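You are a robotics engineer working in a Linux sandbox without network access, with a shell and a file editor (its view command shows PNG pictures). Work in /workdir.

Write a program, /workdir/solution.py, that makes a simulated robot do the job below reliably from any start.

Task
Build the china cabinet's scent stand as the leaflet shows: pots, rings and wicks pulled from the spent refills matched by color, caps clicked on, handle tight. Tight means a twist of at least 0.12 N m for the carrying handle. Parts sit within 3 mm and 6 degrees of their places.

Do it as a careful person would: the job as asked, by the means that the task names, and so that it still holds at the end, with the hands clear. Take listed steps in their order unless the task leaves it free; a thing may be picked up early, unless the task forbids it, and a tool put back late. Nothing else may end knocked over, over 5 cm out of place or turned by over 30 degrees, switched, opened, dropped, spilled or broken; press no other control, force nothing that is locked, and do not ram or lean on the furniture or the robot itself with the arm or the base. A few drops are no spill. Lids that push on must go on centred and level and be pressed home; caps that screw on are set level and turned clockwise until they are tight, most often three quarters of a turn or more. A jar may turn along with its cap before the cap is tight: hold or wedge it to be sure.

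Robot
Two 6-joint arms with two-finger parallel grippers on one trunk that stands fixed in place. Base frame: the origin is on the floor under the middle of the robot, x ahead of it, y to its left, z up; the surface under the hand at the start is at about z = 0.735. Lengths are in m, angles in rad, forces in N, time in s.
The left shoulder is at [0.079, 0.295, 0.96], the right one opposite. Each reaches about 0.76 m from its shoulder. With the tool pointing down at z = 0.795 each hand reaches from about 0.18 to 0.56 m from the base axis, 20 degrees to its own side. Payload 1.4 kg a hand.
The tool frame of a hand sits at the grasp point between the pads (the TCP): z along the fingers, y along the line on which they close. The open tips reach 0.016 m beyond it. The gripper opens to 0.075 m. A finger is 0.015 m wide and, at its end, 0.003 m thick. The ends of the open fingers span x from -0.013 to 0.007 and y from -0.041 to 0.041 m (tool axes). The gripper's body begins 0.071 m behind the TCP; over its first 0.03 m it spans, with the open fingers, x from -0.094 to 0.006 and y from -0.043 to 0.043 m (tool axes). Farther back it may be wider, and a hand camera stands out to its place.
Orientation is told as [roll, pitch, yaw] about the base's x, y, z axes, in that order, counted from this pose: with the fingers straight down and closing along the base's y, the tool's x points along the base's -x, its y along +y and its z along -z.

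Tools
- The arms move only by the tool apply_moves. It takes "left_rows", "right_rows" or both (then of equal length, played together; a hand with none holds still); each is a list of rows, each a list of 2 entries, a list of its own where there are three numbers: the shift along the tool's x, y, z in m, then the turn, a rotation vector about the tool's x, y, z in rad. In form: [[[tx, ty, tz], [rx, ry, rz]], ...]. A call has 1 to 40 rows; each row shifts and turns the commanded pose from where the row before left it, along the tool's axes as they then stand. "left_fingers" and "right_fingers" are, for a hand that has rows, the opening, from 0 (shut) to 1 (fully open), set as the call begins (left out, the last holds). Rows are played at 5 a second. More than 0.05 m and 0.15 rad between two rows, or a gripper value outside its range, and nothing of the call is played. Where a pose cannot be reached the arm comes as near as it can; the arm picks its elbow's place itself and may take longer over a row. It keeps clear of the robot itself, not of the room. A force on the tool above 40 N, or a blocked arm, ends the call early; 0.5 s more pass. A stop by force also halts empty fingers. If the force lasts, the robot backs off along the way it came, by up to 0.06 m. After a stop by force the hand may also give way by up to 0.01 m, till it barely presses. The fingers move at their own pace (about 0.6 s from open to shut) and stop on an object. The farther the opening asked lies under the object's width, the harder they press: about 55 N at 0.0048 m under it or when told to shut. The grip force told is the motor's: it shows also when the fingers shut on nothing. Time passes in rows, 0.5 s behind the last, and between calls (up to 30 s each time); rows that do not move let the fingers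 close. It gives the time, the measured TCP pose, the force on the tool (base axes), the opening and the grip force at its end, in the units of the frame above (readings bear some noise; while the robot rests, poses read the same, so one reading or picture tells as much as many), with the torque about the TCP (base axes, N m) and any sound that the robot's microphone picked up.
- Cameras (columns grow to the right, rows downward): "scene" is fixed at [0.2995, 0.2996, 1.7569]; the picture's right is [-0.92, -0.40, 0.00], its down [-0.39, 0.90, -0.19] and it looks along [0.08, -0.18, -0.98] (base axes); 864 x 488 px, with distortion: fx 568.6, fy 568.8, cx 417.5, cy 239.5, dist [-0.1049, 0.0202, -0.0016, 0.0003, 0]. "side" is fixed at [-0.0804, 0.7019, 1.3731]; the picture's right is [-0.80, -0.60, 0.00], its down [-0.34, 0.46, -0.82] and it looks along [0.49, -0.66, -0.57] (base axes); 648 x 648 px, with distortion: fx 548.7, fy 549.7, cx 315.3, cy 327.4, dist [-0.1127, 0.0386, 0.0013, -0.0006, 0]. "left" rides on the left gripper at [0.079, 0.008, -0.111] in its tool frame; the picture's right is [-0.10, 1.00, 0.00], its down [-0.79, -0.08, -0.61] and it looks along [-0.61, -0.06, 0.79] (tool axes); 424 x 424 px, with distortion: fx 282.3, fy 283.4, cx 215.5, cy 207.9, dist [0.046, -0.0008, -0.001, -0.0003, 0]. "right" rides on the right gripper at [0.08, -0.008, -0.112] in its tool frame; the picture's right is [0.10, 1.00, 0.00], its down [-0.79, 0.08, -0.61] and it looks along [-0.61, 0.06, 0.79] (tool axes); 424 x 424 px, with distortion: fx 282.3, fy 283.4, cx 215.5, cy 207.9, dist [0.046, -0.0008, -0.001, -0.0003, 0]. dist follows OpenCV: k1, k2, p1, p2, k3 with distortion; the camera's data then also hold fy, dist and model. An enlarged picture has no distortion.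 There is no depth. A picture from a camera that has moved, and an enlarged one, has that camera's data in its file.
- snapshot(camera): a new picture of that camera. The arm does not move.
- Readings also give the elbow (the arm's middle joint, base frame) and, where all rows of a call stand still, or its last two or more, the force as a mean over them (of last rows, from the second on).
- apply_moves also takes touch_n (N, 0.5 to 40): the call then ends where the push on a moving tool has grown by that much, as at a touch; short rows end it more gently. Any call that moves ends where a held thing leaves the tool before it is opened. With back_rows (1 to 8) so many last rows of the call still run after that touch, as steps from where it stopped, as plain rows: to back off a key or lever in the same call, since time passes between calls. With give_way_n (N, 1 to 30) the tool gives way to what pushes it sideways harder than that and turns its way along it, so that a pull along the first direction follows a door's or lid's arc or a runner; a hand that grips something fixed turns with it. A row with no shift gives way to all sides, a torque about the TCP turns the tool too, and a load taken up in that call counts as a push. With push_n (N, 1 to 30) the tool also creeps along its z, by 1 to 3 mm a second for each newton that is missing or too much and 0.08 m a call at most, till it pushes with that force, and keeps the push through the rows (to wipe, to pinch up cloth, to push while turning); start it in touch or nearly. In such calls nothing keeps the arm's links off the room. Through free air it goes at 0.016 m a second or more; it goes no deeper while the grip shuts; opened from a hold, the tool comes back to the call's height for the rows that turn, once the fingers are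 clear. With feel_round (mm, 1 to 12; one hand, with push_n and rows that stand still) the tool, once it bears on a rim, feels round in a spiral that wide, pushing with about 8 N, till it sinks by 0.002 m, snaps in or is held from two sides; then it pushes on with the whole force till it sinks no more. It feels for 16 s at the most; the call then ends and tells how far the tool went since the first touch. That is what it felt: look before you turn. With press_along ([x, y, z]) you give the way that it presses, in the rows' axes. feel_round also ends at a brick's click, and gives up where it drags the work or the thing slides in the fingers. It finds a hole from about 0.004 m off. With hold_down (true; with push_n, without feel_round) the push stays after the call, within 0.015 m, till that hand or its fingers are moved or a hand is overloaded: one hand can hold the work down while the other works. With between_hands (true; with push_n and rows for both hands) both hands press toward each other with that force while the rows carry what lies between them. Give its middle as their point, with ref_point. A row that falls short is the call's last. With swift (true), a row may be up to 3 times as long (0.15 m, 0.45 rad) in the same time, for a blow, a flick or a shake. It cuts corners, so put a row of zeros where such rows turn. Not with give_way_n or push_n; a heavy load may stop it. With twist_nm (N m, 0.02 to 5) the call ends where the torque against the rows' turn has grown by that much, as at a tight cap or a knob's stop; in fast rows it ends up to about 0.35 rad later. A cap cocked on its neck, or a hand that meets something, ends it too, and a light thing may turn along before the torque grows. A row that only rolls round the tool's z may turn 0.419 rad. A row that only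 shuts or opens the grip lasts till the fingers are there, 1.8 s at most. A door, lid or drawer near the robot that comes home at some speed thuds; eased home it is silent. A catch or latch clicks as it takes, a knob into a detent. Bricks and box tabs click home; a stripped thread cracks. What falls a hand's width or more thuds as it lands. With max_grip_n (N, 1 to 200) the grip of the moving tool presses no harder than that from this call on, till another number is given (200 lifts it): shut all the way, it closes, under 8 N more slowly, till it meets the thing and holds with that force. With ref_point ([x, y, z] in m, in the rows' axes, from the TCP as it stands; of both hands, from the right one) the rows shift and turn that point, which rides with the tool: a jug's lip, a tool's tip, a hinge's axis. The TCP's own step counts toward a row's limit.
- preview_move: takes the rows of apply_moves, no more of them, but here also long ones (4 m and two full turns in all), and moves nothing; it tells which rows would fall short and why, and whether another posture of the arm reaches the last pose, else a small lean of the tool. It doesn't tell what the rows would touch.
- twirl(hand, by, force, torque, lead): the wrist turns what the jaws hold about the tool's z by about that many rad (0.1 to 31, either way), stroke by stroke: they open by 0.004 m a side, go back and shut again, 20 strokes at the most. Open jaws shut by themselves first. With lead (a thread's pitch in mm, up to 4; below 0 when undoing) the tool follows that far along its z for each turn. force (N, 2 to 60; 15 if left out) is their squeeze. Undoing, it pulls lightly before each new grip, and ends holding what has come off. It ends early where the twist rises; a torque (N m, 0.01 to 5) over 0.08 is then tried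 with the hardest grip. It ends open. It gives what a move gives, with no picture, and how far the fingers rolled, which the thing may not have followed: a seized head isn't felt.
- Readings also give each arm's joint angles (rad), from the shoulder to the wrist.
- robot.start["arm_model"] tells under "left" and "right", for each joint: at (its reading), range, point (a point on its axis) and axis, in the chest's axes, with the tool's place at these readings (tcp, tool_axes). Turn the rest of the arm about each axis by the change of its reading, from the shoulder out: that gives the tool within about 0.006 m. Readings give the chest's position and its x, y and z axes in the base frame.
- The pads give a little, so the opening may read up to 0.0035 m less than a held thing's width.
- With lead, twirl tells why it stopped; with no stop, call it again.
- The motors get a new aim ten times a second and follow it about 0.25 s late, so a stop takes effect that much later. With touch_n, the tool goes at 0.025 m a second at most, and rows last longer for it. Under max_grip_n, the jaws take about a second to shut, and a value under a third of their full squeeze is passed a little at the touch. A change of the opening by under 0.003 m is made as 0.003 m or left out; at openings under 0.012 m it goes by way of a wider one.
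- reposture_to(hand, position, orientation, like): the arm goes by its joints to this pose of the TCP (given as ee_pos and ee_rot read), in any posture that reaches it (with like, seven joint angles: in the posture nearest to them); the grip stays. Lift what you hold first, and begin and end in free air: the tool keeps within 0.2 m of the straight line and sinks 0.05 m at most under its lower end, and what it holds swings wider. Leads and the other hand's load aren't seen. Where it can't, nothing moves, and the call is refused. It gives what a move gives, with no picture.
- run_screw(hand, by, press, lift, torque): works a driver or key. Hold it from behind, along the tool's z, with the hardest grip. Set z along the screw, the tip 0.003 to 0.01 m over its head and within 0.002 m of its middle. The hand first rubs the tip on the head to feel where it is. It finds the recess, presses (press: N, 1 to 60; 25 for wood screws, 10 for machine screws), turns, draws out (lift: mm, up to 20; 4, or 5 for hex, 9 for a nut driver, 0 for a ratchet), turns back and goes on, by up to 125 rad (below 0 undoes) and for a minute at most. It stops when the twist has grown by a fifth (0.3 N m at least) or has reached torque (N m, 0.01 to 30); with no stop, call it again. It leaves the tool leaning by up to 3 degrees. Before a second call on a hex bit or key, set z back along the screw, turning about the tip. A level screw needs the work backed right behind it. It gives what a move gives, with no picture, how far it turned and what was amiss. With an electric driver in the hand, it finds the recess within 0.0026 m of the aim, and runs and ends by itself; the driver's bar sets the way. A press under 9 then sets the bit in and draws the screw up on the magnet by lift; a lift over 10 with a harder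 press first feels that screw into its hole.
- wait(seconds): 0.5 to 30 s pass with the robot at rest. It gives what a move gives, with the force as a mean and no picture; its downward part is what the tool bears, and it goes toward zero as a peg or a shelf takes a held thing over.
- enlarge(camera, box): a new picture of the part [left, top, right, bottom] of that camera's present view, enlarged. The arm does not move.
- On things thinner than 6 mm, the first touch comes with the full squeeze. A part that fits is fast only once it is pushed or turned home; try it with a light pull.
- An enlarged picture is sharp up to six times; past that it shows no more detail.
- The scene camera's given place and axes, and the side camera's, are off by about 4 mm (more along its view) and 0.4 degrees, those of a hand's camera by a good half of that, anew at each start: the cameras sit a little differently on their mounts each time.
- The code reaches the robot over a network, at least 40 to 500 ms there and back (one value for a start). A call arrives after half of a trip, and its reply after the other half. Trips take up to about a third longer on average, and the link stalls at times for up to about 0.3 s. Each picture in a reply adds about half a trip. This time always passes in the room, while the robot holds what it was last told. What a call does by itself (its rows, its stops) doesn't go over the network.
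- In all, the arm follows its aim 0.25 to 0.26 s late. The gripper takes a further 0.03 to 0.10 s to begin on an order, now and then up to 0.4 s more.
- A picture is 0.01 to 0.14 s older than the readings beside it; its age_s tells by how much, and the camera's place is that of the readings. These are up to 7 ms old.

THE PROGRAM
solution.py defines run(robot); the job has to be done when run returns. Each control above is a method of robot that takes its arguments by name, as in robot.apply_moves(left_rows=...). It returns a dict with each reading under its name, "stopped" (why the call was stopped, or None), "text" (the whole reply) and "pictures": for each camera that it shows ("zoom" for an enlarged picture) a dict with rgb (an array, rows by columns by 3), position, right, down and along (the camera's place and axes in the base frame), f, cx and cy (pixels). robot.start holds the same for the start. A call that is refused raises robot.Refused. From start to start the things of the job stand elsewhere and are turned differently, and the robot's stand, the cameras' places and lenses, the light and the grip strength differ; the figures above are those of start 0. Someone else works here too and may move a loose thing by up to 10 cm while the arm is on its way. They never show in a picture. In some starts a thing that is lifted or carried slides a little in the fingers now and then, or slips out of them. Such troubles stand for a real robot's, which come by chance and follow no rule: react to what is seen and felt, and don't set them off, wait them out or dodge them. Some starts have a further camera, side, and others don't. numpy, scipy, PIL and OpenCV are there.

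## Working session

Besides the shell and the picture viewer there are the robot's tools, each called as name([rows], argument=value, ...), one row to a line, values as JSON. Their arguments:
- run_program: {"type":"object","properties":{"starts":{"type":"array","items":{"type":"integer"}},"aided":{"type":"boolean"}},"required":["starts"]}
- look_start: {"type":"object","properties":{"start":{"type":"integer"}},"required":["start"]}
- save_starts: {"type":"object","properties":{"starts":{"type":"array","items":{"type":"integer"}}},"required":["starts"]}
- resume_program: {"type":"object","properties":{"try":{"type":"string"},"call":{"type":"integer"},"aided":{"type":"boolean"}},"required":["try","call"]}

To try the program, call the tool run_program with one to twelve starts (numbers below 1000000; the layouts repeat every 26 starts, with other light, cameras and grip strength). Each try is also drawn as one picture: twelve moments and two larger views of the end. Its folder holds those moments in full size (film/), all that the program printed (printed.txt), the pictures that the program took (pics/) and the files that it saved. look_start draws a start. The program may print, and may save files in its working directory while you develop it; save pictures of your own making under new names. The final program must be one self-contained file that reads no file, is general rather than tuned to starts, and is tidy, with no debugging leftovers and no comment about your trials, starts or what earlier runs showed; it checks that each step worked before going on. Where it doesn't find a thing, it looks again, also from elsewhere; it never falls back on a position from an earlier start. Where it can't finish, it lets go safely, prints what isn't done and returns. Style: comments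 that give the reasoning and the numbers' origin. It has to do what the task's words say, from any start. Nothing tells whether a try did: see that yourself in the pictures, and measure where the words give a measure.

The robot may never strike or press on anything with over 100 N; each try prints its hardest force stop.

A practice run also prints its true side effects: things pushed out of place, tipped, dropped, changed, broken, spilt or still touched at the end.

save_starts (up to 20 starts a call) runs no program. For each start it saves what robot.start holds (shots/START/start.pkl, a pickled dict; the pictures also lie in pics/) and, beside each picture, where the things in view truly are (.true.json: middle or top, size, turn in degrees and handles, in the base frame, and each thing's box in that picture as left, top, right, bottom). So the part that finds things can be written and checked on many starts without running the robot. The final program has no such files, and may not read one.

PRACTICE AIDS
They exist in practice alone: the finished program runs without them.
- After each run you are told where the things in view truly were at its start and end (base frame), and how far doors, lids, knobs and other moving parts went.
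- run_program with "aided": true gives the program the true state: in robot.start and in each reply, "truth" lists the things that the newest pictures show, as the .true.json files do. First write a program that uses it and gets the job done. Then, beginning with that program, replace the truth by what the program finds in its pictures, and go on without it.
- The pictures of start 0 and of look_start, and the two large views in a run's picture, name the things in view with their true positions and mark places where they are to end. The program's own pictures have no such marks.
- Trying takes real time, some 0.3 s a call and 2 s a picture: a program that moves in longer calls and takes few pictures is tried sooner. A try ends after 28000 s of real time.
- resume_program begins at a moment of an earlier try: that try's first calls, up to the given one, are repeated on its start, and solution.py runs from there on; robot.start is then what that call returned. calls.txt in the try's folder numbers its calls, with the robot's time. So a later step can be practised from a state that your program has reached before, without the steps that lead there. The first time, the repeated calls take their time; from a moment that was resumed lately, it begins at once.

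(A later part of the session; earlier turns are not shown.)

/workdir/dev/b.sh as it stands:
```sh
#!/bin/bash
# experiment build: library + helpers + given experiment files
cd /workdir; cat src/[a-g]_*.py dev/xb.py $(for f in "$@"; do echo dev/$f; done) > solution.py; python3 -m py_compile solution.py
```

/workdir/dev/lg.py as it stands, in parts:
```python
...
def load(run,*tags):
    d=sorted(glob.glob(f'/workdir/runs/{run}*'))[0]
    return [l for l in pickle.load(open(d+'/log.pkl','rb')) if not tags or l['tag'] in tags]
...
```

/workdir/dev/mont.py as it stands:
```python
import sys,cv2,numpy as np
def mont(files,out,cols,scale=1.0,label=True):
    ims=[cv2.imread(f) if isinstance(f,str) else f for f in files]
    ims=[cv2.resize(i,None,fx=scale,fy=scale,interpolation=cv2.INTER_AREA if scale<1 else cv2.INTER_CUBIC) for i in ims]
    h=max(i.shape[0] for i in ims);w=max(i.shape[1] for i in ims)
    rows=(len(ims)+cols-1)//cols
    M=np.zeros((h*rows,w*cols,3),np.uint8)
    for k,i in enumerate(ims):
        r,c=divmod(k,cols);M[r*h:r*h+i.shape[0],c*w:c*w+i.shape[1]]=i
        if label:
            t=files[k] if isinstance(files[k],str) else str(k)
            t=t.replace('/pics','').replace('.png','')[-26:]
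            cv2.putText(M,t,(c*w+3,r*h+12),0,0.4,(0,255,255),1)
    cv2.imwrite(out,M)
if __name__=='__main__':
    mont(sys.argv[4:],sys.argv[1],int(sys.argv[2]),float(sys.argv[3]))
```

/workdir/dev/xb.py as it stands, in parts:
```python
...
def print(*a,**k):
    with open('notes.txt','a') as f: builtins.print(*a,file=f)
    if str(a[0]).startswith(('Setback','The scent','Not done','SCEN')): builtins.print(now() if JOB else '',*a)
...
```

```bash
cd /workdir; sed -n 290,360p src/g_job.py; cat dev/xb.py | head -120
```

```text
        seat = thing.pose
        self.eyes.sight_stand(arm)
        self.room.built.remove(thing)
        self.room.loose.append(thing)
        thing.perched = True
        self.eyes.inspect(arm, thing, 3 * DEG)
        note('left', self, arm, thing, seat)
        # A pot on its ring's rim is 7 mm too high; the camera tells heights to 2 or 3 mm.
        if norm((thing.middle - seat(UP * thing.solid.height / 2)) * [1, 1, 0.8]) > 0.004:
            raise Trouble(f"the {thing} does not sit home")
        thing.pose, thing.perched = seat, False
        self.room.loose.remove(thing)
        self.room.built.append(thing)

    def seat_pot(self, arm):
        pot, seat = arm.thing, self.room.ring(arm.thing.colour)
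        self.insert(arm, seat)
        self.leave(arm, seat)
        self.check_seated(arm, pot)

    def insert_wick(self, arm):
        wick, pot = arm.thing, self.room.placed(POT, arm.thing.colour)
        seat = pot.pose + UP * WICK_IN_POT
        # The mouth leaves it 4 mm each way, so at need it goes in on a slant and drops the rest of the way.
        aim = self.insert(arm, seat, [pot], slants=span(12 * DEG, 6 * DEG))
        self.lower(arm, aim, np.array([28, 16, 6][:1 if angle_between(aim.z, UP) > 3 * DEG else 3]) * MM)
        self.leave(arm, seat)
        self.check_seated(arm, wick)

    def cap_pot(self, arm):
        colour = next(c for c in ORDER if not self.room.placed(CAP, c))
        under = [self.room.placed(solid, colour) for solid in (POT, WICK)]
        seat, arm.heard = under[0].pose + UP * CAP_ON_POT, ""
        self.insert(arm, seat, under)
        if not self.press(arm):
            raise Trouble("the cap does not click")
        arm.thing.colour = colour
        self.leave(arm, seat)

    @staticmethod
    def press(arm):
        """Presses the held cap down, harder each time, until it is heard to snap on. The robot stops at 40 N."""
        rest = arm.aim
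        for force in np.arange(8, 37, 4.0):
            if "snap" in arm.heard:
                break
            try:
                arm.play(arm.line(arm.straining(rest, -UP * force, arm.held.p), 0.008))
            except Trouble:  # the arm gives no more
                break
            finally:
                note('press', None, arm, force)
        arm.play(arm.line(rest, 0.012))
        return "snap" in arm.heard

    # ---- the wicks: one hand lifts the refill by its wick, the other holds the bottle against the pull

    def plan_meeting(self, arm, held):
        """Where the helper holds the bottle's body, level from the far side, while the other hand
        has it from above. That is low over the bare mat and away from the table's edge, so that
        a bottle that falls can be stood up again. Leaning it a little spares both wrists."""
        room, facing = self.room, held.inv().R[:, 1]
        spaces = {a: Space(room, a, other=False) for a in self.arms}
        places = lattice(span(0.09, 0.03) - 0.03, span(0.24, 0.03), np.arange(0.1, 0.23, 0.025))
        clear = cdist(room.mat(places)[:, :2], spaces[arm].cloud[:, :2]).min(1)
        costs = 15 * np.maximum(-0.03 - places[:, 0], 0) + 15 * np.maximum(0.06 - clear, 0) + 5 * places[:, 2]

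        def surcharge(option):
            place, yaw, tilt = option
            bottle = Pose(place, turn(UP * -arm.side * yaw * DEG) @ turn([0, -tilt * DEG, 0]))
            mine = bottle.spun(np.pi / 2 - np.arctan2(facing[1], facing[0])) @ held.inv()

import pickle,time
np.set_printoptions(precision=4,suppress=True,linewidth=200)
LOG=[];LIMIT=[1700,9000]
SOLIDS=dict(POT=POT,BOTTLE=BOTTLE,REFILL=REFILL,WICK=WICK,CAP=CAP,HANDLE=HANDLE,STUD=STUD,CAPPED=CAPPED)
def sname(s): return [k for k,v in SOLIDS.items() if v is s][0]
class Pk(pickle.Pickler):
    def persistent_id(s,o): return sname(o) if isinstance(o,Solid) else None
class Un(pickle.Unpickler):
    def persistent_load(s,k): return SOLIDS[k]
class Proxy:
    def __init__(s,robot): s.r=robot;s.n=0;s.start=robot.start;s.Refused=robot.Refused;s.last=None
    def __getattr__(s,k):
        if k.startswith('__') or k=='r': raise AttributeError(k)
        f=getattr(s.r,k)
        def g(**kw):
            s.n+=1
            if s.n>LIMIT[0] or time.time()-T0>LIMIT[1]: raise SystemExit('dev limit')
            s.last=f(**kw);s.t=s.last.get('t',getattr(s,'t',0))
            return s.last
        return g
    def __getstate__(s): return dict(n=s.n,start=s.start,last=None)
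def ckpt(name,job):
    job.arms[0].call('wait',seconds=0.5)
    with open(f'ck_{name}.pkl','wb') as f: Pk(f).dump(job)
    print('CKPT',name,'call',job.robot.n,'t',job.arms[0].reply['t'],'cpu',round(time.process_time()))
def restore(run,name,robot):
    import glob
    job=Un(open(glob.glob(f'/workdir/runs/{run}*/ck_{name}.pkl')[0],'rb')).load();job.robot.r=robot.r;job.robot.Refused=robot.Refused;return job
def PR(p): return None if p is None else (p.p.copy(),p.R.copy())
def keep(tag,view,**k):
    if view is None: return None
    LOG.append(dict(tag=tag,rgb=view.rgb,p=view.pose.p,R=view.pose.R,f=view.f,c=view.centre,dist=view.dist,**k));return view
def save(): pickle.dump(LOG,open('log.pkl','wb'))
def find(r,name): return [t for t in r['truth'] if name in t['name']]
def tr(robot,*names,cam='side'):
    r=robot.snapshot(camera=cam);return [(t['name'][:12],t['centre'],t['tilt'],t['yaw']) for name in names for t in find(r,name)]
def st(a,tag,why=None):
    extra=[l for l in a.reply['text'].split('\n') if not l.startswith(('left_','right_','chest','t:','left joints','right joints'))]
    print(tag,'t',a.reply['t'],'lag',np.round((a.aim.p-a.read.p)*1e3,1),'F',np.round(a.force,1),'T',a.torque,'w',a.width,a.reply[a.name+'_gripper_force'],'|',' ; '.join(extra)[:400])
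def ball(P,r): return np.array(P)+r*np.vstack([EYE,-EYE])
def fixed_zoom(robot,cam,P,rad,tag):
    v=View(robot.start['pictures'][cam]);P=np.array(P);r=robot.enlarge(camera=cam,box=v.box_round(ball(P,rad),60));return keep(tag,View(r['pictures']['zoom']),truth=r.get('truth'))
def jl(a,tag=''):
    LOG.append(dict(tag='joint',name=a.name,note=tag,qa=inverse(a.base,a.aim),q=a.q,F=a.force,T=a.torque,base=a.base,read=PR(a.read),aim=PR(a.aim)))
run_job=run
def run(robot):
    import sys,types,os
    m=types.ModuleType(Proxy.__module__);m.__dict__.update(globals());sys.modules[Proxy.__module__]=m
    try: main(Proxy(robot))
    finally: save()
# ---- hooks of the job
import io,types
class Sk(pickle.Pickler):
    def persistent_id(s,o):
        if isinstance(o,Solid): return sname(o)
        if isinstance(o,(Proxy,types.MethodType,partial,Clues)) or isinstance(o,types.FunctionType) and '<locals>' in o.__qualname__: return 'none'
        return None
    def reducer_override(s,o):
        if isinstance(o,View):
            d={k:v for k,v in o.__dict__.items() if k not in('rgb','smooth')};return (View.__new__,(View,),d) if 0 else (mkobj,('View',d))
        if isinstance(o,Arm): return (mkobj,('Arm',{}),{k:v for k,v in o.__dict__.items() if k!='reply'})
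        return NotImplemented
def mkobj(n,d):
    c=globals()[n];o=c.__new__(c);o.__dict__.update(d);return o
def dumps(*o):
    f=io.BytesIO();Sk(f).dump(o);return f.getvalue()
def snap(eyes,arm,*more): return dumps(eyes,arm,*more)
T0=time.time();JOB=[]
def now():
    j=JOB[0];return f"[{j.robot.n:4d} t{getattr(j.robot,'t',0):5.0f} r{time.time()-T0:5.0f} c{time.process_time():4.0f}]"
KIND={'pot':'pot','capped pot':'pot','refill':'wick','empty refill':'refill','wick':'wick','cap':'cap','handle':'handle'}
def truth_of(thing,pose=None,T=None):
    T=T if T is not None else (JOB[0].robot.last or {}).get('truth') or []
    pose=pose or thing.pose
    c=pose(UP*(0.045 if thing.solid is REFILL else thing.solid.height/2))
    T=[t for t in T if KIND[thing.solid.name] in t['name']]
    if not T: return 'no truth'
    t=min(T,key=lambda t:norm(t['centre']-c))
    return f"est-true {np.round((c-t['centre'])*1e3,1)} tilt {np.arccos(np.clip(pose.z[2],-1,1))/DEG:.1f}/{t['tilt']} yaw {np.arctan2(pose.z[1],pose.z[0])/DEG:.0f}/{t['yaw']}"
def lean_of(arm): return round(np.arccos(np.clip(-arm.pose.z[2],-1,1))/DEG)
def jpg(rgb): return cv2.imencode('.webp',rgb,[cv2.IMWRITE_WEBP_QUALITY,101])[1].tobytes()
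def keep2(tag,view,**k):
    LOG.append(dict(tag=tag,img=jpg(view.rgb),p=view.pose.p,R=view.pose.R,f=view.f,c=view.centre,dist=view.dist,n=JOB[0].robot.n,truth=(JOB[0].robot.last or {}).get('truth'),**k))
PRESS=[]
def note(tag,*a):
    if tag=='found': return
    if tag=='cal':
        print(now(),'cal',a[0].name,a[1],'err deg',np.round(a[0].errors[:6]/DEG,1),'shift',np.round(a[0].errors[10:13]*1e3,1))
    elif tag=='top': keep2('top',a[1],state=dumps(a[0]))
    elif tag=='survey':
        r=a[0].room;print(now(),'survey loose',len(r.loose),'built',len(r.built),'missing',[str(t) for t in r.missing])
    elif tag=='stand':
        eyes,arm,view,located,before=a;keep2('stand',view,state=before,ok=located is not None)
        print(now(),'  stand',arm.name,'FAILED' if located is None else f'moved {np.round((located.pose@view.pose.inv())(eyes.room.stand.p)*1e3-eyes.room.stand.p*1e3,1)}')
    elif tag=='close':
        eyes,arm,view,thing,pose,pivot,turns,shifts,spread,score,found,fit=a
        keep2('close',view,state=dumps(eyes,arm,thing,pose,pivot,turns,shifts,spread),name=str(thing),held=arm.thing is thing,score=score,share=fit.share,fit=PR(fit.pose))
        print(now(),'  close',arm.name,thing,'held' if arm.thing is thing else '',f'score {score:.2f} share {fit.share:.2f}/{fit.count} moved',np.round(fit.twist[:3]*1e3,1),np.round(fit.twist[3:]/DEG,1),truth_of(thing,fit.pose))
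    elif tag=='clasp': print(now(),'clasp',a[1].name,a[2],'lean',lean_of(a[1]),'w',a[1].width)
    elif tag=='down': print(now(),'down',a[1].name,a[2],a[2].pose.p)
    elif tag=='above': print(now(),'above',a[1].name,a[1].thing,'lean',lean_of(a[1]),'miss',np.round((a[1].pose(a[1].held.p)-a[2].p)*1e3,1))
    elif tag=='lowered': print(now(),'lowered',a[1].thing,'height',round(a[3]*1e3,1),'miss',np.round((a[1].pose(a[1].held.p)-a[2].p)*1e3,1)[:2])
    elif tag=='left': print(now(),'left',a[2],'off seat',np.round((a[2].pose.p-a[3].p)*1e3,1))
    elif tag=='press': print(now(),'press',a[2],'lag',np.round((a[1].aim.p-a[1].read.p)*1e3),'F',a[1].force,'snap' in a[1].reply['text'])
    elif tag=='pull': print(now(),'pull',[l for l in a[1].reply['text'].split('\n') if 'heard' in l],'w',a[1].width)
    elif tag=='stroke': print(now(),'stroke turned',round(a[2]/DEG),'stops',a[3],'T',a[1].torque)
    elif tag=='check': print(now(),'check stand',f'share {a[1].share:.2f}/{a[1].count}',np.round(a[1].twist[:2]*1e3,1),round(a[1].twist[5]/DEG,1))
    elif tag=='plan': print(now(),'plan',a[1],a[2].arm.name,f'cost {a[2].cost:.1f} at',a[1].middle,'rest',a[2].rest and a[2].rest.p)
    elif tag=='stop': print(now(),'STOP',a[0].name,a[0].q,len(a[2]),inverse(a[0].base,a[3][-1]),[l for l in a[1].split('\n') if 'reach' in l or 'stop' in l])
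    elif tag=='job': JOB[:]=[a[0]];a[0].robot=a[0].eyes.robot
    else: print(now(),tag,*a)
import builtins
def print(*a,**k):
    with open('notes.txt','a') as f: builtins.print(*a,file=f)
    if str(a[0]).startswith(('Setback','The scent','Not done','SCEN')): builtins.print(now() if JOB else '',*a)
_take=Arm.take
def take(a,r):
    _take(a,r);a.force=np.array(r[a.name+'_wrist_force']);a.torque=np.array(r[a.name+'_ft_torque']);a.reply=r
Arm.take=take
```

```bash
cd /workdir; echo "['t4',(-22,0),(35,0),(8,0),(150,0),(-12,0),(20,0)]" > tmp/scen.txt; dev/b.sh e37.py
```

```text
(no output)
```

resume_program(try="038_start205", call=642, aided=true)

```text
start 205: the program ran to its end; ended at 1534 s after 194 calls; force stops 0; side effects: none; picture: runs/050_start205/film.png
truly, at the start (base frame, m): yellow scent pot middle [0.307, 0.037, 0.773], turned 21.0 degrees; yellow wick middle [0.365, 0.332, 0.788], turned -99.0 degrees; purple scent pot middle [0.349, 0.253, 0.773], turned -99.0 degrees; purple wick middle [0.365, -0.138, 0.788], turned -93.0 degrees; red scent pot middle [0.435, -0.048, 0.773], turned -90.0 degrees; red wick middle [0.44, 0.427, 0.788], turned -87.0 degrees; green scent pot middle [0.436, 0.222, 0.773], turned -159.0 degrees; green wick middle [0.44, -0.233, 0.788], turned -81.0 degrees; pierced cap middle [0.606, 0.288, 0.759], turned 53.0 degrees; pierced cap middle [0.554, 0.023, 0.759], turned -111.0 degrees; pierced cap middle [0.604, 0.337, 0.759], turned 171.0 degrees; pierced cap middle [0.46, -0.109, 0.759], turned -100.0 degrees; carrying handle middle [0.565, 0.097, 0.808], turned 0.0 degrees; lilac refill bottle middle [0.365, -0.138, 0.773], turned -93.0 degrees; pine refill bottle middle [0.44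, -0.233, 0.773], turned -81.0 degrees; lemon refill bottle middle [0.365, 0.332, 0.773], turned -99.0 degrees
truly, at the end (base frame, m): yellow scent pot middle [0.474, 0.139, 0.789], turned -34.0 degrees; yellow wick middle [0.473, 0.139, 0.807], turned -129.0 degrees; purple scent pot middle [0.471, 0.053, 0.789], turned -113.0 degrees; purple wick middle [0.47, 0.053, 0.807], turned -64.0 degrees; red scent pot middle [0.388, 0.14, 0.789], turned -79.0 degrees; red wick middle [0.389, 0.139, 0.807], turned -138.0 degrees; green scent pot middle [0.386, 0.055, 0.789], turned 175.0 degrees; green wick middle [0.385, 0.055, 0.807], turned -48.0 degrees; pierced cap middle [0.388, 0.14, 0.832], turned 94.0 degrees; pierced cap middle [0.386, 0.055, 0.832], turned -176.0 degrees; pierced cap middle [0.471, 0.053, 0.832], turned 64.0 degrees; pierced cap middle [0.474, 0.139, 0.832], turned 71.0 degrees; carrying handle middle [0.429, 0.096, 0.827], turned 44.0 degrees; lemon refill bottle middle [0.363, 0.332, 0.773], turned -99.0 degrees; cherry refill bottle middle [0.441, 0.429, 0.773], turned -87.0 degrees; pine refill bottle middle [0.44, -0.231, 0.773], turned -82.0 degrees
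 SCEN from ('038_start205', 642) 1107.2 1107.2
[  12 t 1123 r   19 c   2] SCEN topple -22 0 foot [0.5631 0.0891 0.7732]
[  16 t 1129 r   29 c   2] SCEN lies [('carrying han', [0.492, 0.101, 0.766], 82, -93.0)]
[  24 t 1139 r   49 c  13] SCEN seen (array([0.494 , 0.0928, 0.7656]), array([-0.9581,  0.2212,  0.1822]))
[  34 t 1166 r   74 c  15] SCEN lifted yellow capped pot at 0.033 believed tilt 93 [('carrying han', [0.492, 0.101, 0.766], 82, -93.0)]
[  51 t 1206 r  130 c  31] SCEN lifted yellow capped pot at 0.034 believed tilt 94 [('carrying han', [0.492, 0.101, 0.766], 82, -93.0)]
[  69 t 1253 r  193 c  46] SCEN lifted yellow capped pot at 0.034 believed tilt 1 [('carrying han', [0.492, 0.101, 0.766], 82, -93.0)]
[  99 t 1300 r  243 c  56] SCEN lifted handle at 0.024 believed tilt 82 [('carrying han', [0.493, 0.101, 0.797], 79, -90.0)]
[ 120 t 1341 r  301 c  63] SCEN lifted handle at 0.12 believed tilt 87 [('carrying han', [0.516, 0.301, 0.788], 87, -119.0)]
[ 141 t 1378 r  354 c  70] SCEN lifted handle at 0.111 believed tilt 1 [('carrying han', [0.473, 0.305, 0.845], 1, 33.0)]
[ 194 t 1532 r  641 c  73] The scent stand is built.
```

View /workdir/runs/050_start205/film.png

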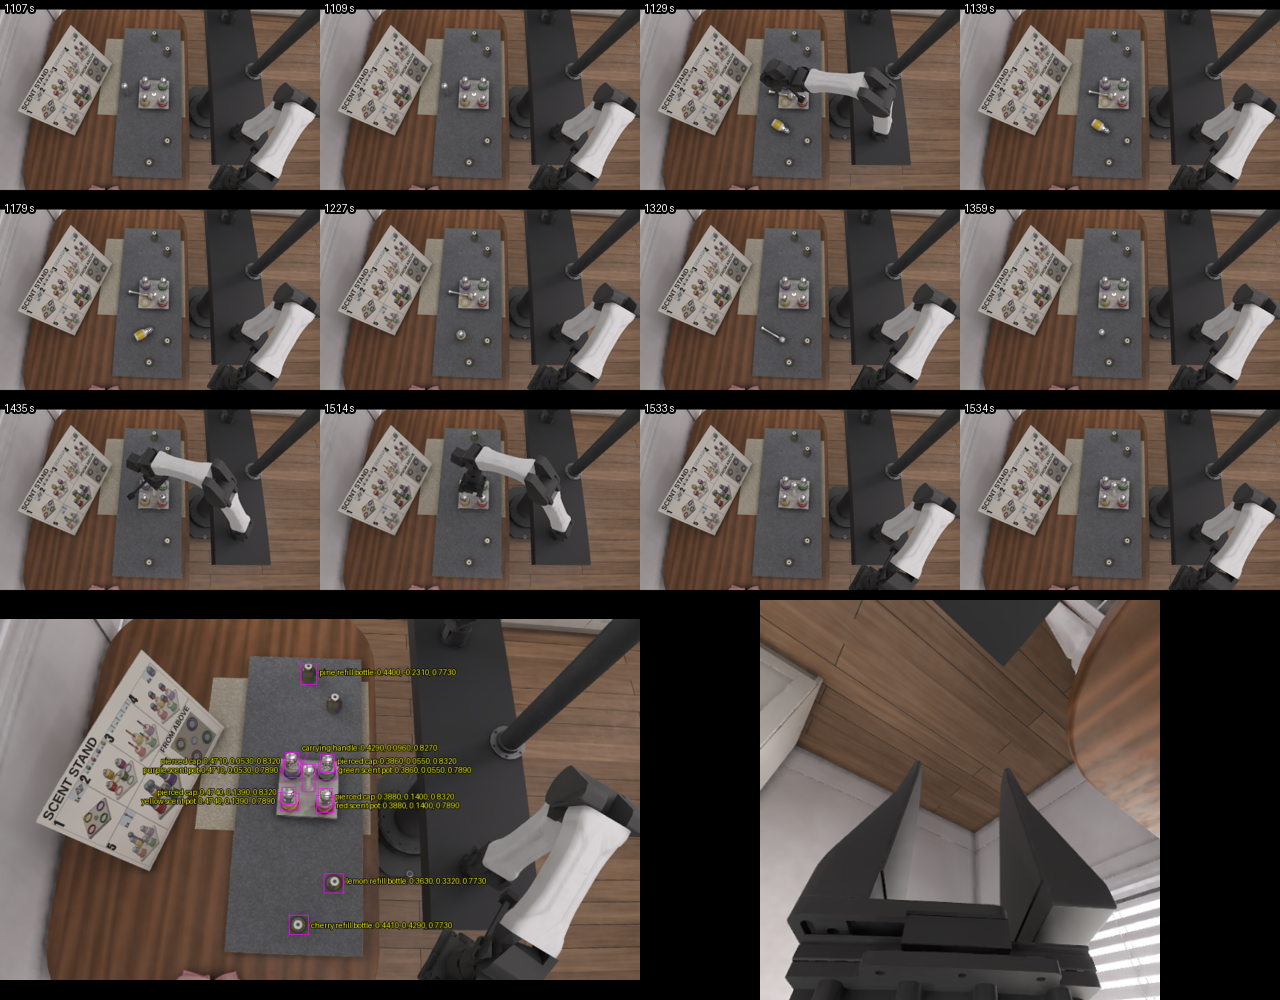

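```bash
cd /workdir; cut -c1-220 runs/050_start205/notes.txt | grep -v stroke | head -90
```

```text
SCEN from ('038_start205', 642) 1107.2 1107.2
[   4 t 1109 r    5 c   1] check stand share 0.74/568 [ 0.3 -0.6] -0.1
[   4 t 1109 r    5 c   2] survey loose 5 built 12 missing []
[   4 t 1109 r    5 c   2] plan handle left cost 0.1 at [0.5697 0.0867 0.808 ] rest None
[   7 t 1117 r   11 c   2]   close left handle  score 0.83 share 0.75/201 moved [-1.7  0.2 -0.2] [ 0.1  0.2 -0. ] est-true [  3.  -10.1  -0.2] tilt 0.2/0 yaw -16/0.0
[  11 t 1122 r   16 c   2] clasp left handle lean 27 w 0.0275
SCEN topple -22 0 foot [0.5631 0.0891 0.7732]
SCEN lies [('carrying han', [0.492, 0.101, 0.766], 82, -93.0)]
[  24 t 1139 r   39 c   3] check stand share 0.68/603 [ 0.1 -0.5] 0.0
[  24 t 1139 r   39 c   3] unseated yellow pot
[  24 t 1139 r   49 c  13] survey loose 6 built 9 missing []
SCEN seen (array([0.494 , 0.0928, 0.7656]), array([-0.9581,  0.2212,  0.1822]))
[  24 t 1139 r   51 c  15] plan yellow capped pot left cost 0.4 at [0.4875 0.2589 0.7646] rest [0.4854 0.2955 0.7646]
[  27 t 1158 r   64 c  15]   close left yellow capped pot  score 0.93 share 0.96/200 moved [-0.7  0.6 -2.4] [-1.9 -3.3  0. ] est-true [-12.2  -0.5  -1.8] tilt 93.8/95 yaw 150/78.0
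[  32 t 1164 r   70 c  15] clasp left yellow capped pot lean 14 w 0.0409
SCEN lifted yellow capped pot at 0.033 believed tilt 93 [('carrying han', [0.492, 0.101, 0.766], 82, -93.0)]
[  39 t 1175 r   87 c  15] down left yellow capped pot [0.5148 0.3118 0.7646]
[  43 t 1179 r   93 c  16] check stand share 0.74/564 [ 0.1 -0.4] 0.1
[  43 t 1179 r  106 c  29] survey loose 6 built 9 missing []
[  43 t 1179 r  108 c  30] plan yellow capped pot left cost 2.1 at [0.4728 0.2849 0.7646] rest [0.4853 0.2946 0.7771]
[  46 t 1200 r  121 c  31]   close left yellow capped pot  score 0.72 share 0.82/172 moved [-0.7  0.7 -1.5] [ 2.6 -4.4  0.4] est-true [-11.9 -17.4  -0.9] tilt 95.1/95 yaw -150/138.0
[  49 t 1205 r  126 c  31] clasp left yellow capped pot lean 50 w 0.0409
SCEN lifted yellow capped pot at 0.034 believed tilt 94 [('carrying han', [0.492, 0.101, 0.766], 82, -93.0)]
[  53 t 1214 r  142 c  31]   close left yellow capped pot held score 0.92 share 0.68/127 moved [ 0.1 -0.2 -1.7] [ 0.2 -0.2 -0. ] est-true [ 3.6 -9.  16.2] tilt 5.3/6 yaw 84/-81.0
[  57 t 1219 r  151 c  31] down left yellow capped pot [0.4862 0.2961 0.743 ]
[  61 t 1227 r  159 c  32] check stand share 0.73/547 [ 0.1 -0.4] 0.1
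[  61 t 1227 r  171 c  44] survey loose 6 built 9 missing []
[  61 t 1227 r  172 c  45] plan yellow capped pot left cost 0.3 at [0.4875 0.2953 0.7897] rest None
[  64 t 1247 r  184 c  46]   close left yellow capped pot  score 0.93 share 0.83/212 moved [-0.6  4.4 -0.5] [ 0.6 -0.  -0. ] est-true [ 3.9 -6.3 16.2] tilt 0.6/0 yaw -93/-81.0
[  67 t 1252 r  189 c  46] clasp left yellow capped pot lean 10 w 0.0416
SCEN lifted yellow capped pot at 0.034 believed tilt 1 [('carrying han', [0.492, 0.101, 0.766], 82, -93.0)]
[  71 t 1257 r  199 c  46]   stand left moved [ 0.4 -0.9  1. ]
[  72 t 1257 r  200 c  46]   close left yellow capped pot held score 0.90 share 0.86/161 moved [0.5 0.5 2.1] [0.9 0.1 0. ] est-true [  3.7 -10.5  17.2] tilt 1.1/1 yaw -73/-33.0
[  74 t 1260 r  204 c  47]   stand left moved [-0.3 -0.6 -0.3]
[  78 t 1264 r  209 c  47] above left yellow capped pot lean 10 miss [ 0.4  0.1 12.4]
[  82 t 1268 r  213 c  47] lowered yellow capped pot height 1.0 miss [ 0.2 -0.4]
[  85 t 1271 r  216 c  47]   stand left moved [-0.2  0.4  0.8]
[  86 t 1271 r  217 c  47]   close left yellow capped pot  score 0.91 share 0.84/202 moved [-0.5  0.   2.7] [ 0.2 -0.3  0. ] est-true [  2.8 -10.7  19.4] tilt 0.3/0 yaw -143/-33.0
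[  86 t 1271 r  217 c  47] left yellow capped pot off seat [-0.3  0.2  2.7]
[  90 t 1278 r  223 c  49] check stand share 0.68/526 [ 0.2 -0.5] 0.0
[  90 t 1278 r  228 c  54] survey loose 5 built 12 missing []
[  90 t 1278 r  230 c  55] plan handle left cost 1.1 at [0.4936 0.0905 0.7656] rest [0.564  0.2801 0.7644]
[  93 t 1292 r  235 c  56]   close left handle  score 0.89 share 0.75/134 moved [1.8 0.3 0.1] [-0.6 -3.  -1.7] est-true [  3.4 -10.3  -0.3] tilt 82.5/82 yaw 168/-93.0
[  97 t 1298 r  240 c  56] clasp left handle lean 13 w 0.0095
SCEN lifted handle at 0.024 believed tilt 82 [('carrying han', [0.493, 0.101, 0.797], 79, -90.0)]
[ 105 t 1316 r  267 c  56] down left handle [0.5827 0.2695 0.7537]
[ 109 t 1320 r  273 c  57] check stand share 0.66/654 [ 0.2 -0.2] 0.0
[ 109 t 1320 r  278 c  62] survey loose 5 built 12 missing []
[ 109 t 1320 r  279 c  62] plan handle left cost 1.8 at [0.5313 0.2891 0.7561] rest [0.4836 0.3008 0.8637]
[ 112 t 1332 r  288 c  63]   close left handle  score 0.64 share 0.55/110 moved [-6.8  1.7 -3.2] [ 0.6  1.  -7.2] est-true [  3.5 -12.2  -3. ] tilt 87.3/88 yaw 147/-117.0
[ 113 t 1332 r  290 c  63]   close left handle  score 0.72 share 0.48/64 moved [-5.4  6.4 -8.2] [ 3.1  6.4 -1.7] est-true [ 4.9 -7.5 -8.1] tilt 81.3/88 yaw 152/-117.0
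[ 118 t 1340 r  296 c  63] clasp left handle lean 47 w 0.0275
SCEN lifted handle at 0.12 believed tilt 87 [('carrying han', [0.516, 0.301, 0.788], 87, -119.0)]
[ 122 t 1349 r  313 c  64]   close left handle held score 0.74 share 0.39/46 moved [-0.4  1.7  0. ] [-0.5 -0.6  0.1] est-true [ 5.2 -7.2 -3.4] tilt 0.4/3 yaw -164/33.0
[ 126 t 1355 r  324 c  64] down left handle [0.4852 0.2974 0.743 ]
[ 130 t 1358 r  330 c  65] check stand share 0.66/658 [ 0.2 -0.1] 0.1
[ 130 t 1358 r  335 c  69] survey loose 5 built 12 missing []
[ 130 t 1358 r  335 c  70] plan handle left cost 0.0 at [0.4777 0.2946 0.808 ] rest None
[ 133 t 1370 r  344 c  70]   close left handle  score 0.63 share 0.54/191 moved [0.5 2.4 0. ] [ 0.4  0.1 -0. ] est-true [ 2.2 -7.9  0. ] tilt 0.4/0 yaw -79/33.0
[ 139 t 1377 r  351 c  70] clasp left handle lean 20 w 0.0275
SCEN lifted handle at 0.111 believed tilt 1 [('carrying han', [0.473, 0.305, 0.845], 1, 33.0)]
[ 143 t 1384 r  361 c  70]   stand left moved [-1.  -0.6 -0.9]
[ 144 t 1384 r  362 c  71]   close left handle held score 0.83 share 0.71/163 moved [-0.1  0.2 -0.4] [ 0.8 -0.1  0.1] est-true [ 2.8 -9.3  0.9] tilt 0.9/1 yaw -93/46.0
[ 146 t 1387 r  366 c  71]   stand left moved [ 0.1 -1.7  0. ]
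[ 150 t 1391 r  371 c  71] above left handle lean 19 miss [-0.1 -0.4 12.9]
[ 154 t 1395 r  377 c  71] lowered handle height 0.5 miss [ 0.2 -0.8]
[ 184 t 1520 r  617 c  71] STOP left [-0.508   0.613   1.408   1.068  -0.3092 -1.325 ] 40 [-0.4555  0.5498  1.5391  0.8152  0.2126  0.5632] ['stopped in row 10 (left hand): the torque grew by the amount asked; the comman
[ 188 t 1526 r  628 c  71] STOP left [-0.51    0.682   1.293   1.267  -0.3072 -1.763 ] 40 [-0.4568  0.5461  1.5459  0.8034  0.1996  0.5174] ['stopped in row 4 (left hand): the torque grew by the amount asked; the command
[ 194 t 1532 r  641 c  72] check stand share 0.75/440 [-0.7 -1.3] -1.6
[ 194 t 1532 r  641 c  73] survey loose 4 built 13 missing []
The scent stand is built.
```

```bash
cd /workdir; cat dev/q51.py; echo ------; cat dev/q52.py; echo -----; cat dev/lg.py; ls runs | sed 's/_.*//' | sort | uniq -c | tr '\n' ' '; ls runs/*/log.pkl | wc -l; df -h . | tail -1
```

```text
exec(open('/workdir/dev/lg.py').read())
D=pickle.load(open('tmp/rings_a.pkl','rb'))+pickle.load(open('tmp/rings_b.pkl','rb'));F={};ims=[]
for l in D:
    v=lview(l);c=Clues(v,l['grey'],1);stand=Pose(*l['stand'])
    for col,corner in RING_CORNERS.items():
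        seat=stand@Pose(np.r_[corner,0]*RING_OUT);n=sum(b[1]==col for b in l['built'])
        disc=seat(np.vstack([r*spokes(int(r*1500)) for r in (.004,.008,.012)]))
        m=lambda k,P=disc:c.read(P,np.full(len(P),k),ZERO[None])[0]
        sh=lattice(span(.002,.002),span(.002,.002),[0])
        F.setdefault(n,[]).append((np.maximum(m(BUSY),m(TINTED)).mean(),c.rate(POT.marks,seat,sh).max(),c.rate(CAPPED.marks,seat,sh).max(),c.maps[:8].max(0)[tuple(v.pixel(disc).round().astype(int).T[::-1])].mean(),l['run'],l['n'],col))
pickle.dump(F,open('tmp/ringf.pkl','wb'))
for n in sorted(F):
    A=np.array([f[:4] for f in F[n]]);print(n,len(A));print(np.percentile(A,[0,1,5,50,95,99,100],axis=0).T.round(2))
for n,k in ((1,0),(2,0),(3,0),(3,2)): print(n,k,[(round(float(f[k]),2),)+f[4:] for f in sorted(F[n],key=lambda f:f[k])[:14]])
print([(round(float(f[0]),2),)+f[4:] for f in sorted(F[0],key=lambda f:-f[0])[:8]])
------
exec(open('/workdir/dev/lg.py').read())
import time
for l in load('048','close','top','stand'):
    T=[t['centre'] for t in l['truth'] or [] if 'cherry' in t['name']]
    if 38<l['n']<70: print(l['n'],l['tag'],T)
for run,n in (('048',23),('048',41),('048',162),('038_start228',748),('038_start228',851)):
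    l=[l for l in load(run,'top') if l['n']==n][0]
    eyes,=state(l);r=eyes.room;r.refuted=[];r.shunned=[];v=lview(l);t0=time.time()
    eyes.check_pots(v);print(run,n,'missing',[str(t) for t in r.missing])
    eyes.find_parts(v);h=[t for t in r.loose if t.solid is CAPPED]
    print(' left missing',[str(t) for t in r.missing],[(t.pose(UP*.03),t.pose.z) for t in h],[(t['centre'],t['tilt']) for t in l['truth'] if 'pot' in t['name'] and t['tilt']>5],round(time.time()-t0))
    for t in h:
        t0=time.time();m=Planner(r,eyes.arms,t).first_move(r.ring(t.colour),[(4*(lean-.3)**2,lean) for lean in LEANS]);print(' plan',m and (m[0].cost,m[0].arm.name,m[0].grip.z,m[0].rest and m[0].rest.p),round(time.time()-t0))
-----
"""Reading the logs of whole jobs."""
import sys,glob,pickle,io,types,os
sys.path.insert(0,'/workdir/dev')
exec(''.join(open(f).read() for f in sorted(glob.glob('/workdir/src/[a-g]_*.py'))))
from mont import mont
np.set_printoptions(precision=4,suppress=True,linewidth=200)
SOLIDS=dict(POT=POT,BOTTLE=BOTTLE,REFILL=REFILL,WICK=WICK,CAP=CAP,HANDLE=HANDLE,STUD=STUD,CAPPED=CAPPED)
def mkobj(n,d):
    c=globals()[n];o=c.__new__(c);o.__dict__.update(d);return o
class Un(pickle.Unpickler):
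    def persistent_load(s,k): return SOLIDS.get(k)
    def find_class(s,m,n):
        if n in globals() and not m.startswith(('numpy','builtins','copyreg','collections','scipy')): return globals()[n]
        return super().find_class(m,n)
def state(l): return Un(io.BytesIO(l['state'])).load()
def rgb_of(l): return l['rgb'] if 'rgb' in l else cv2.imdecode(np.frombuffer(l['img'],np.uint8),1)
def lview(l):
    R=l['R'];return View(dict(rgb=rgb_of(l),right=R[:,0],down=R[:,1],along=R[:,2],position=l['p'],f=l['f'][0],fy=l['f'][1],cx=l['c'][0],cy=l['c'][1],dist=l['dist']))
def load(run,*tags):
    d=sorted(glob.glob(f'/workdir/runs/{run}*'))[0]
    return [l for l in pickle.load(open(d+'/log.pkl','rb')) if not tags or l['tag'] in tags]
def draw(view,points,scale=1,im=None,col=(0,255,255),rad=1):
    if im is None: im=cv2.resize(view.rgb[...,::-1],None,fx=scale,fy=scale,interpolation=cv2.INTER_CUBIC)
    if len(points):
        for u in view.pixel(np.array(points)):
            if np.abs(u).max()<5000: cv2.circle(im,tuple(int(x) for x in ((u+.5)*scale-.5)*8),int(rad*8),col,-1,cv2.LINE_AA,3)
    return im
def medges(model,pose,view): return posed_edges(model(pose.inv()(view.pose.p)),pose)[:,:3]
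def label(im,t,y=26): cv2.putText(im,t,(4,y),0,.5,(0,0,0),3);cv2.putText(im,t,(4,y),0,.5,(0,255,255),1);return im
def note(*a): pass
def snap(*a): pass
Room.refuted=[];Thing.contents=property(lambda t:t.__dict__.setdefault("_c",[]),lambda t,v:t.__dict__.__setitem__("_c",v))
      1 003       1 004       1 005       1 006       4 007       1 008       1 009       1 010       1 011       1 012       1 013       1 014       1 015       1 016       1 017       1 018       1 019       6 020      10 021      10 022       1 023       6 024       1 025       4 026       4 027       8 028       1 029       4 030      12 031       1 032       1 033       8 034       8 035       8 036       4 037       8 038       1 039       1 040       1 041       1 042       1 043      12 044       1 045       1 046       1 047       1 048       1 049       1 050 118
/dev/vda        252G   13G   69G  16% /
```

```bash
cd /workdir; cat > dev/q53.py <<'E'
import pickle,numpy as np
F=pickle.load(open('/workdir/tmp/ringf.pkl','rb'))
for n in sorted(F):
    A=np.array([f[3]+3*f[0] for f in F[n]]);print(n,len(A),np.percentile(A,[0,.2,1,5,50,95,99,100]).round(2))
    o=np.argsort(A if n else -A)[:8];print('   ',[(round(float(A[i]),2),)+F[n][i][4:] for i in o])
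E
python3 dev/q53.py
```

```text
0 470 [0.11 0.16 0.2  0.22 0.32 0.45 0.49 3.49]
    [(3.49, '038_start210', 118, 'green'), (3.48, '038_start210', 142, 'green'), (3.48, '038_start210', 175, 'green'), (0.51, '038_start233', 7, 'red'), (0.49, '038_start203', 7, 'red'), (0.49, '035_start59', 7, 'red'), (0.47, '038_start228', 7, 'red'), (0.47, '038_start228', 119, 'green')]
1 200 [0.97 0.98 1.01 1.21 1.57 2.21 3.09 3.1 ]
    [(0.97, '038_start205', 262, 'green'), (0.99, '031_start123', 253, 'green'), (1.01, '031_start123', 293, 'green'), (1.01, '031_start123', 293, 'green'), (1.02, '028_start107', 251, 'green'), (1.03, '031_start112', 280, 'green'), (1.11, '028_start107', 251, 'purple'), (1.12, '028_start107', 112, 'purple')]
2 410 [0.82 0.85 1.01 1.25 1.63 2.32 2.69 3.09]
    [(0.82, '038_start205', 470, 'green'), (0.85, '038_start205', 406, 'green'), (0.89, '038_start205', 547, 'green'), (1.0, '031_start112', 641, 'green'), (1.01, '028_start107', 657, 'green'), (1.02, '028_start107', 513, 'green'), (1.02, '028_start107', 585, 'green'), (1.03, '031_start112', 427, 'green')]
3 516 [0.22 0.22 0.44 2.4  2.92 3.36 3.6  3.66]
    [(0.22, '048_start205', 162, 'yellow'), (0.22, '048_start205', 162, 'yellow'), (0.22, '048_start205', 63, 'yellow'), (0.42, '038_start228', 893, 'red'), (0.43, '038_start228', 851, 'red'), (0.44, '038_start228', 887, 'red'), (0.44, '038_start228', 869, 'red'), (0.46, '038_start228', 748, 'red')]
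```

```bash
cd /workdir; cut -c1-200 runs/045_*/notes.txt | grep -v stroke | head -60; tail -3 runs/045_*/notes.txt
```

```text
SCEN from ('038_start228', 712) 1311.7 1311.7
[   6 t 1313 r    8 c   2] check stand share 0.63/659 [-0.1  0.5] 0.1
[   6 t 1313 r    9 c   2] survey loose 5 built 12 missing []
[   6 t 1313 r    9 c   3] plan handle left cost 1.5 at [0.6115 0.0505 0.808 ] rest [0.4673 0.1988 0.857 ]
[   9 t 1325 r   17 c   3]   close left handle  score 0.88 share 0.73/137 moved [0.7 0.6 0.1] [ 0.   0.2 -0. ] est-true [-2.8  4.1  0.1] tilt 0.2/0 yaw -7/0.0
[  15 t 1333 r   25 c   3] clasp left handle lean 42 w 0.0278
SCEN topple 0 0 foot [0.6091 0.0529 0.7763]
SCEN lies [('carrying han', [0.603, 0.046, 0.809], 12, -1.0)]
[  30 t 1352 r   54 c   4] check stand share 0.63/659 [-0.1  0.5] 0.1
[  30 t 1352 r   59 c  10] survey loose 5 built 12 missing []
SCEN seen (array([0.5902, 0.0467, 0.808 ]), array([-0., -0.,  1.]))
[  30 t 1352 r   60 c  10] plan handle left cost 0.2 at [0.5902 0.0467 0.808 ] rest None
[  33 t 1369 r   70 c  11]   close left handle  score 0.57 share 0.39/181 moved [-0.   4.1 -0.4] [ 0.3 -0.5  0. ] est-true [-12.8   4.8  -1.4] tilt 0.6/12 yaw -152/-1.0
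Setback: the handle is not where it was.
[  43 t 1380 r   84 c  12] check stand share 0.63/659 [-0.2  0.5] 0.1
[  43 t 1380 r   90 c  18] survey loose 5 built 12 missing []
[  46 t 1398 r  102 c  19]   close right handle  score 0.63 share 0.50/153 moved [10.3  4.2  2.3] [  0.7   0.1 -22.6] est-true [ 64.4 -84.2 -49.4] tilt 89.3/12 yaw 95/-1.0
[  47 t 1398 r  104 c  20]   close right handle  score 0.69 share 0.54/138 moved [4.3 0.6 1.8] [  8.4   4.5 -10.6] est-true [ 58.3 -87.7 -49.9] tilt 80.5/12 yaw 107/-1.0
[  47 t 1398 r  104 c  20] rake right handle [ 0.6571 -0.0423  0.7573] [ 0.6613 -0.0417  0.7591] [ 0.6715  0.2899 -0.682 ]
[  57 t 1413 r  124 c  21] check stand share 0.64/663 [-0.1  0.4] 0.1
[  57 t 1413 r  130 c  27] survey loose 5 built 12 missing []
[  57 t 1413 r  130 c  27] plan handle left cost 0.2 at [0.5902 0.0478 0.808 ] rest None
[  60 t 1430 r  141 c  28]   close left handle  score 0.64 share 0.48/157 moved [-0.1  2.7 -0.2] [ 1.7 -0.7  0. ] est-true [-12.9   4.5  -1.2] tilt 1.8/12 yaw -112/-1.0
[  63 t 1435 r  147 c  28] clasp left handle lean 33 w 0.0282
SCEN lifted handle at 0.114 believed tilt 1 [('carrying han', [0.6, 0.047, 0.844], 11, -1.0)]
[  67 t 1442 r  158 c  28]   stand left moved [ 0.1 -2.8 -0.5]
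[  68 t 1442 r  160 c  28]   close left handle held score 0.66 share 0.44/155 moved [-0.1  0.  -0.5] [ 0.1 -0.2  0. ] est-true [-8.3 -2.7 -0.3] tilt 0.3/11 yaw 53/28.0
[  70 t 1445 r  164 c  29]   stand left moved [ 0.4 -0.9 -0.2]
[  76 t 1453 r  174 c  29] above left handle lean 33 miss [-0.5  0.3 12.9]
[  80 t 1457 r  179 c  29] lowered handle height 1.2 miss [ 0.2 -0.4]
Setback: the fingers miss the handle.
[  92 t 1478 r  206 c  30] check stand share 0.61/596 [-0.2  0.4] 0.1
[  92 t 1478 r  206 c  31] survey loose 4 built 13 missing []
[  95 t 1490 r  214 c  32]   stand left moved [ 0.3 -0.4  0. ]
Setback: the fingers miss the handle.
[ 109 t 1506 r  233 c  33] check stand share 0.60/659 [-0.1  0.4] 0.1
[ 109 t 1506 r  238 c  39] survey loose 5 built 12 missing []
Setback: the handle is out of reach.
[ 115 t 1518 r  252 c  41] check stand share 0.62/663 [-0.1  0.4] 0.1
[ 115 t 1518 r  258 c  47] survey loose 5 built 12 missing []
Setback: the handle is out of reach.
[ 121 t 1530 r  272 c  50] check stand share 0.61/663 [-0.1  0.4] 0.1
[ 121 t 1530 r  278 c  55] survey loose 5 built 12 missing []
Setback: the handle is out of reach.
[ 127 t 1543 r  291 c  58] check stand share 0.59/661 [-0.1  0.4] 0.1
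[ 127 t 1543 r  297 c  63] survey loose 5 built 12 missing []
Setback: the handle is out of reach.
[ 133 t 1555 r  312 c  66] check stand share 0.61/663 [-0.1  0.4] 0.1
[ 133 t 1555 r  318 c  72] survey loose 5 built 12 missing []
Setback: the handle is out of reach.
[ 139 t 1568 r  332 c  75] check stand share 0.60/661 [-0.1  0.4] 0.1
[ 139 t 1568 r  338 c  81] survey loose 5 built 12 missing []
Setback: the handle is out of reach.
[ 145 t 1581 r  353 c  84] check stand share 0.60/663 [-0.1  0.4] 0.1
[ 145 t 1581 r  359 c  90] survey loose 5 built 12 missing []
Setback: the handle is out of reach.
[ 151 t 1594 r  373 c  92] check stand share 0.61/659 [-0.1  0.5] 0.1
[ 151 t 1594 r  380 c  99] survey loose 5 built 12 missing []
Setback: the handle is out of reach.
[ 157 t 1607 r  395 c 101] check stand share 0.61/661 [-0.1  0.4] 0.1
[ 187 t 1675 r  504 c 148] check stand share 0.61/662 [-0.1  0.4] 0.1
[ 187 t 1675 r  510 c 154] survey loose 5 built 12 missing []
Not done: handle
```

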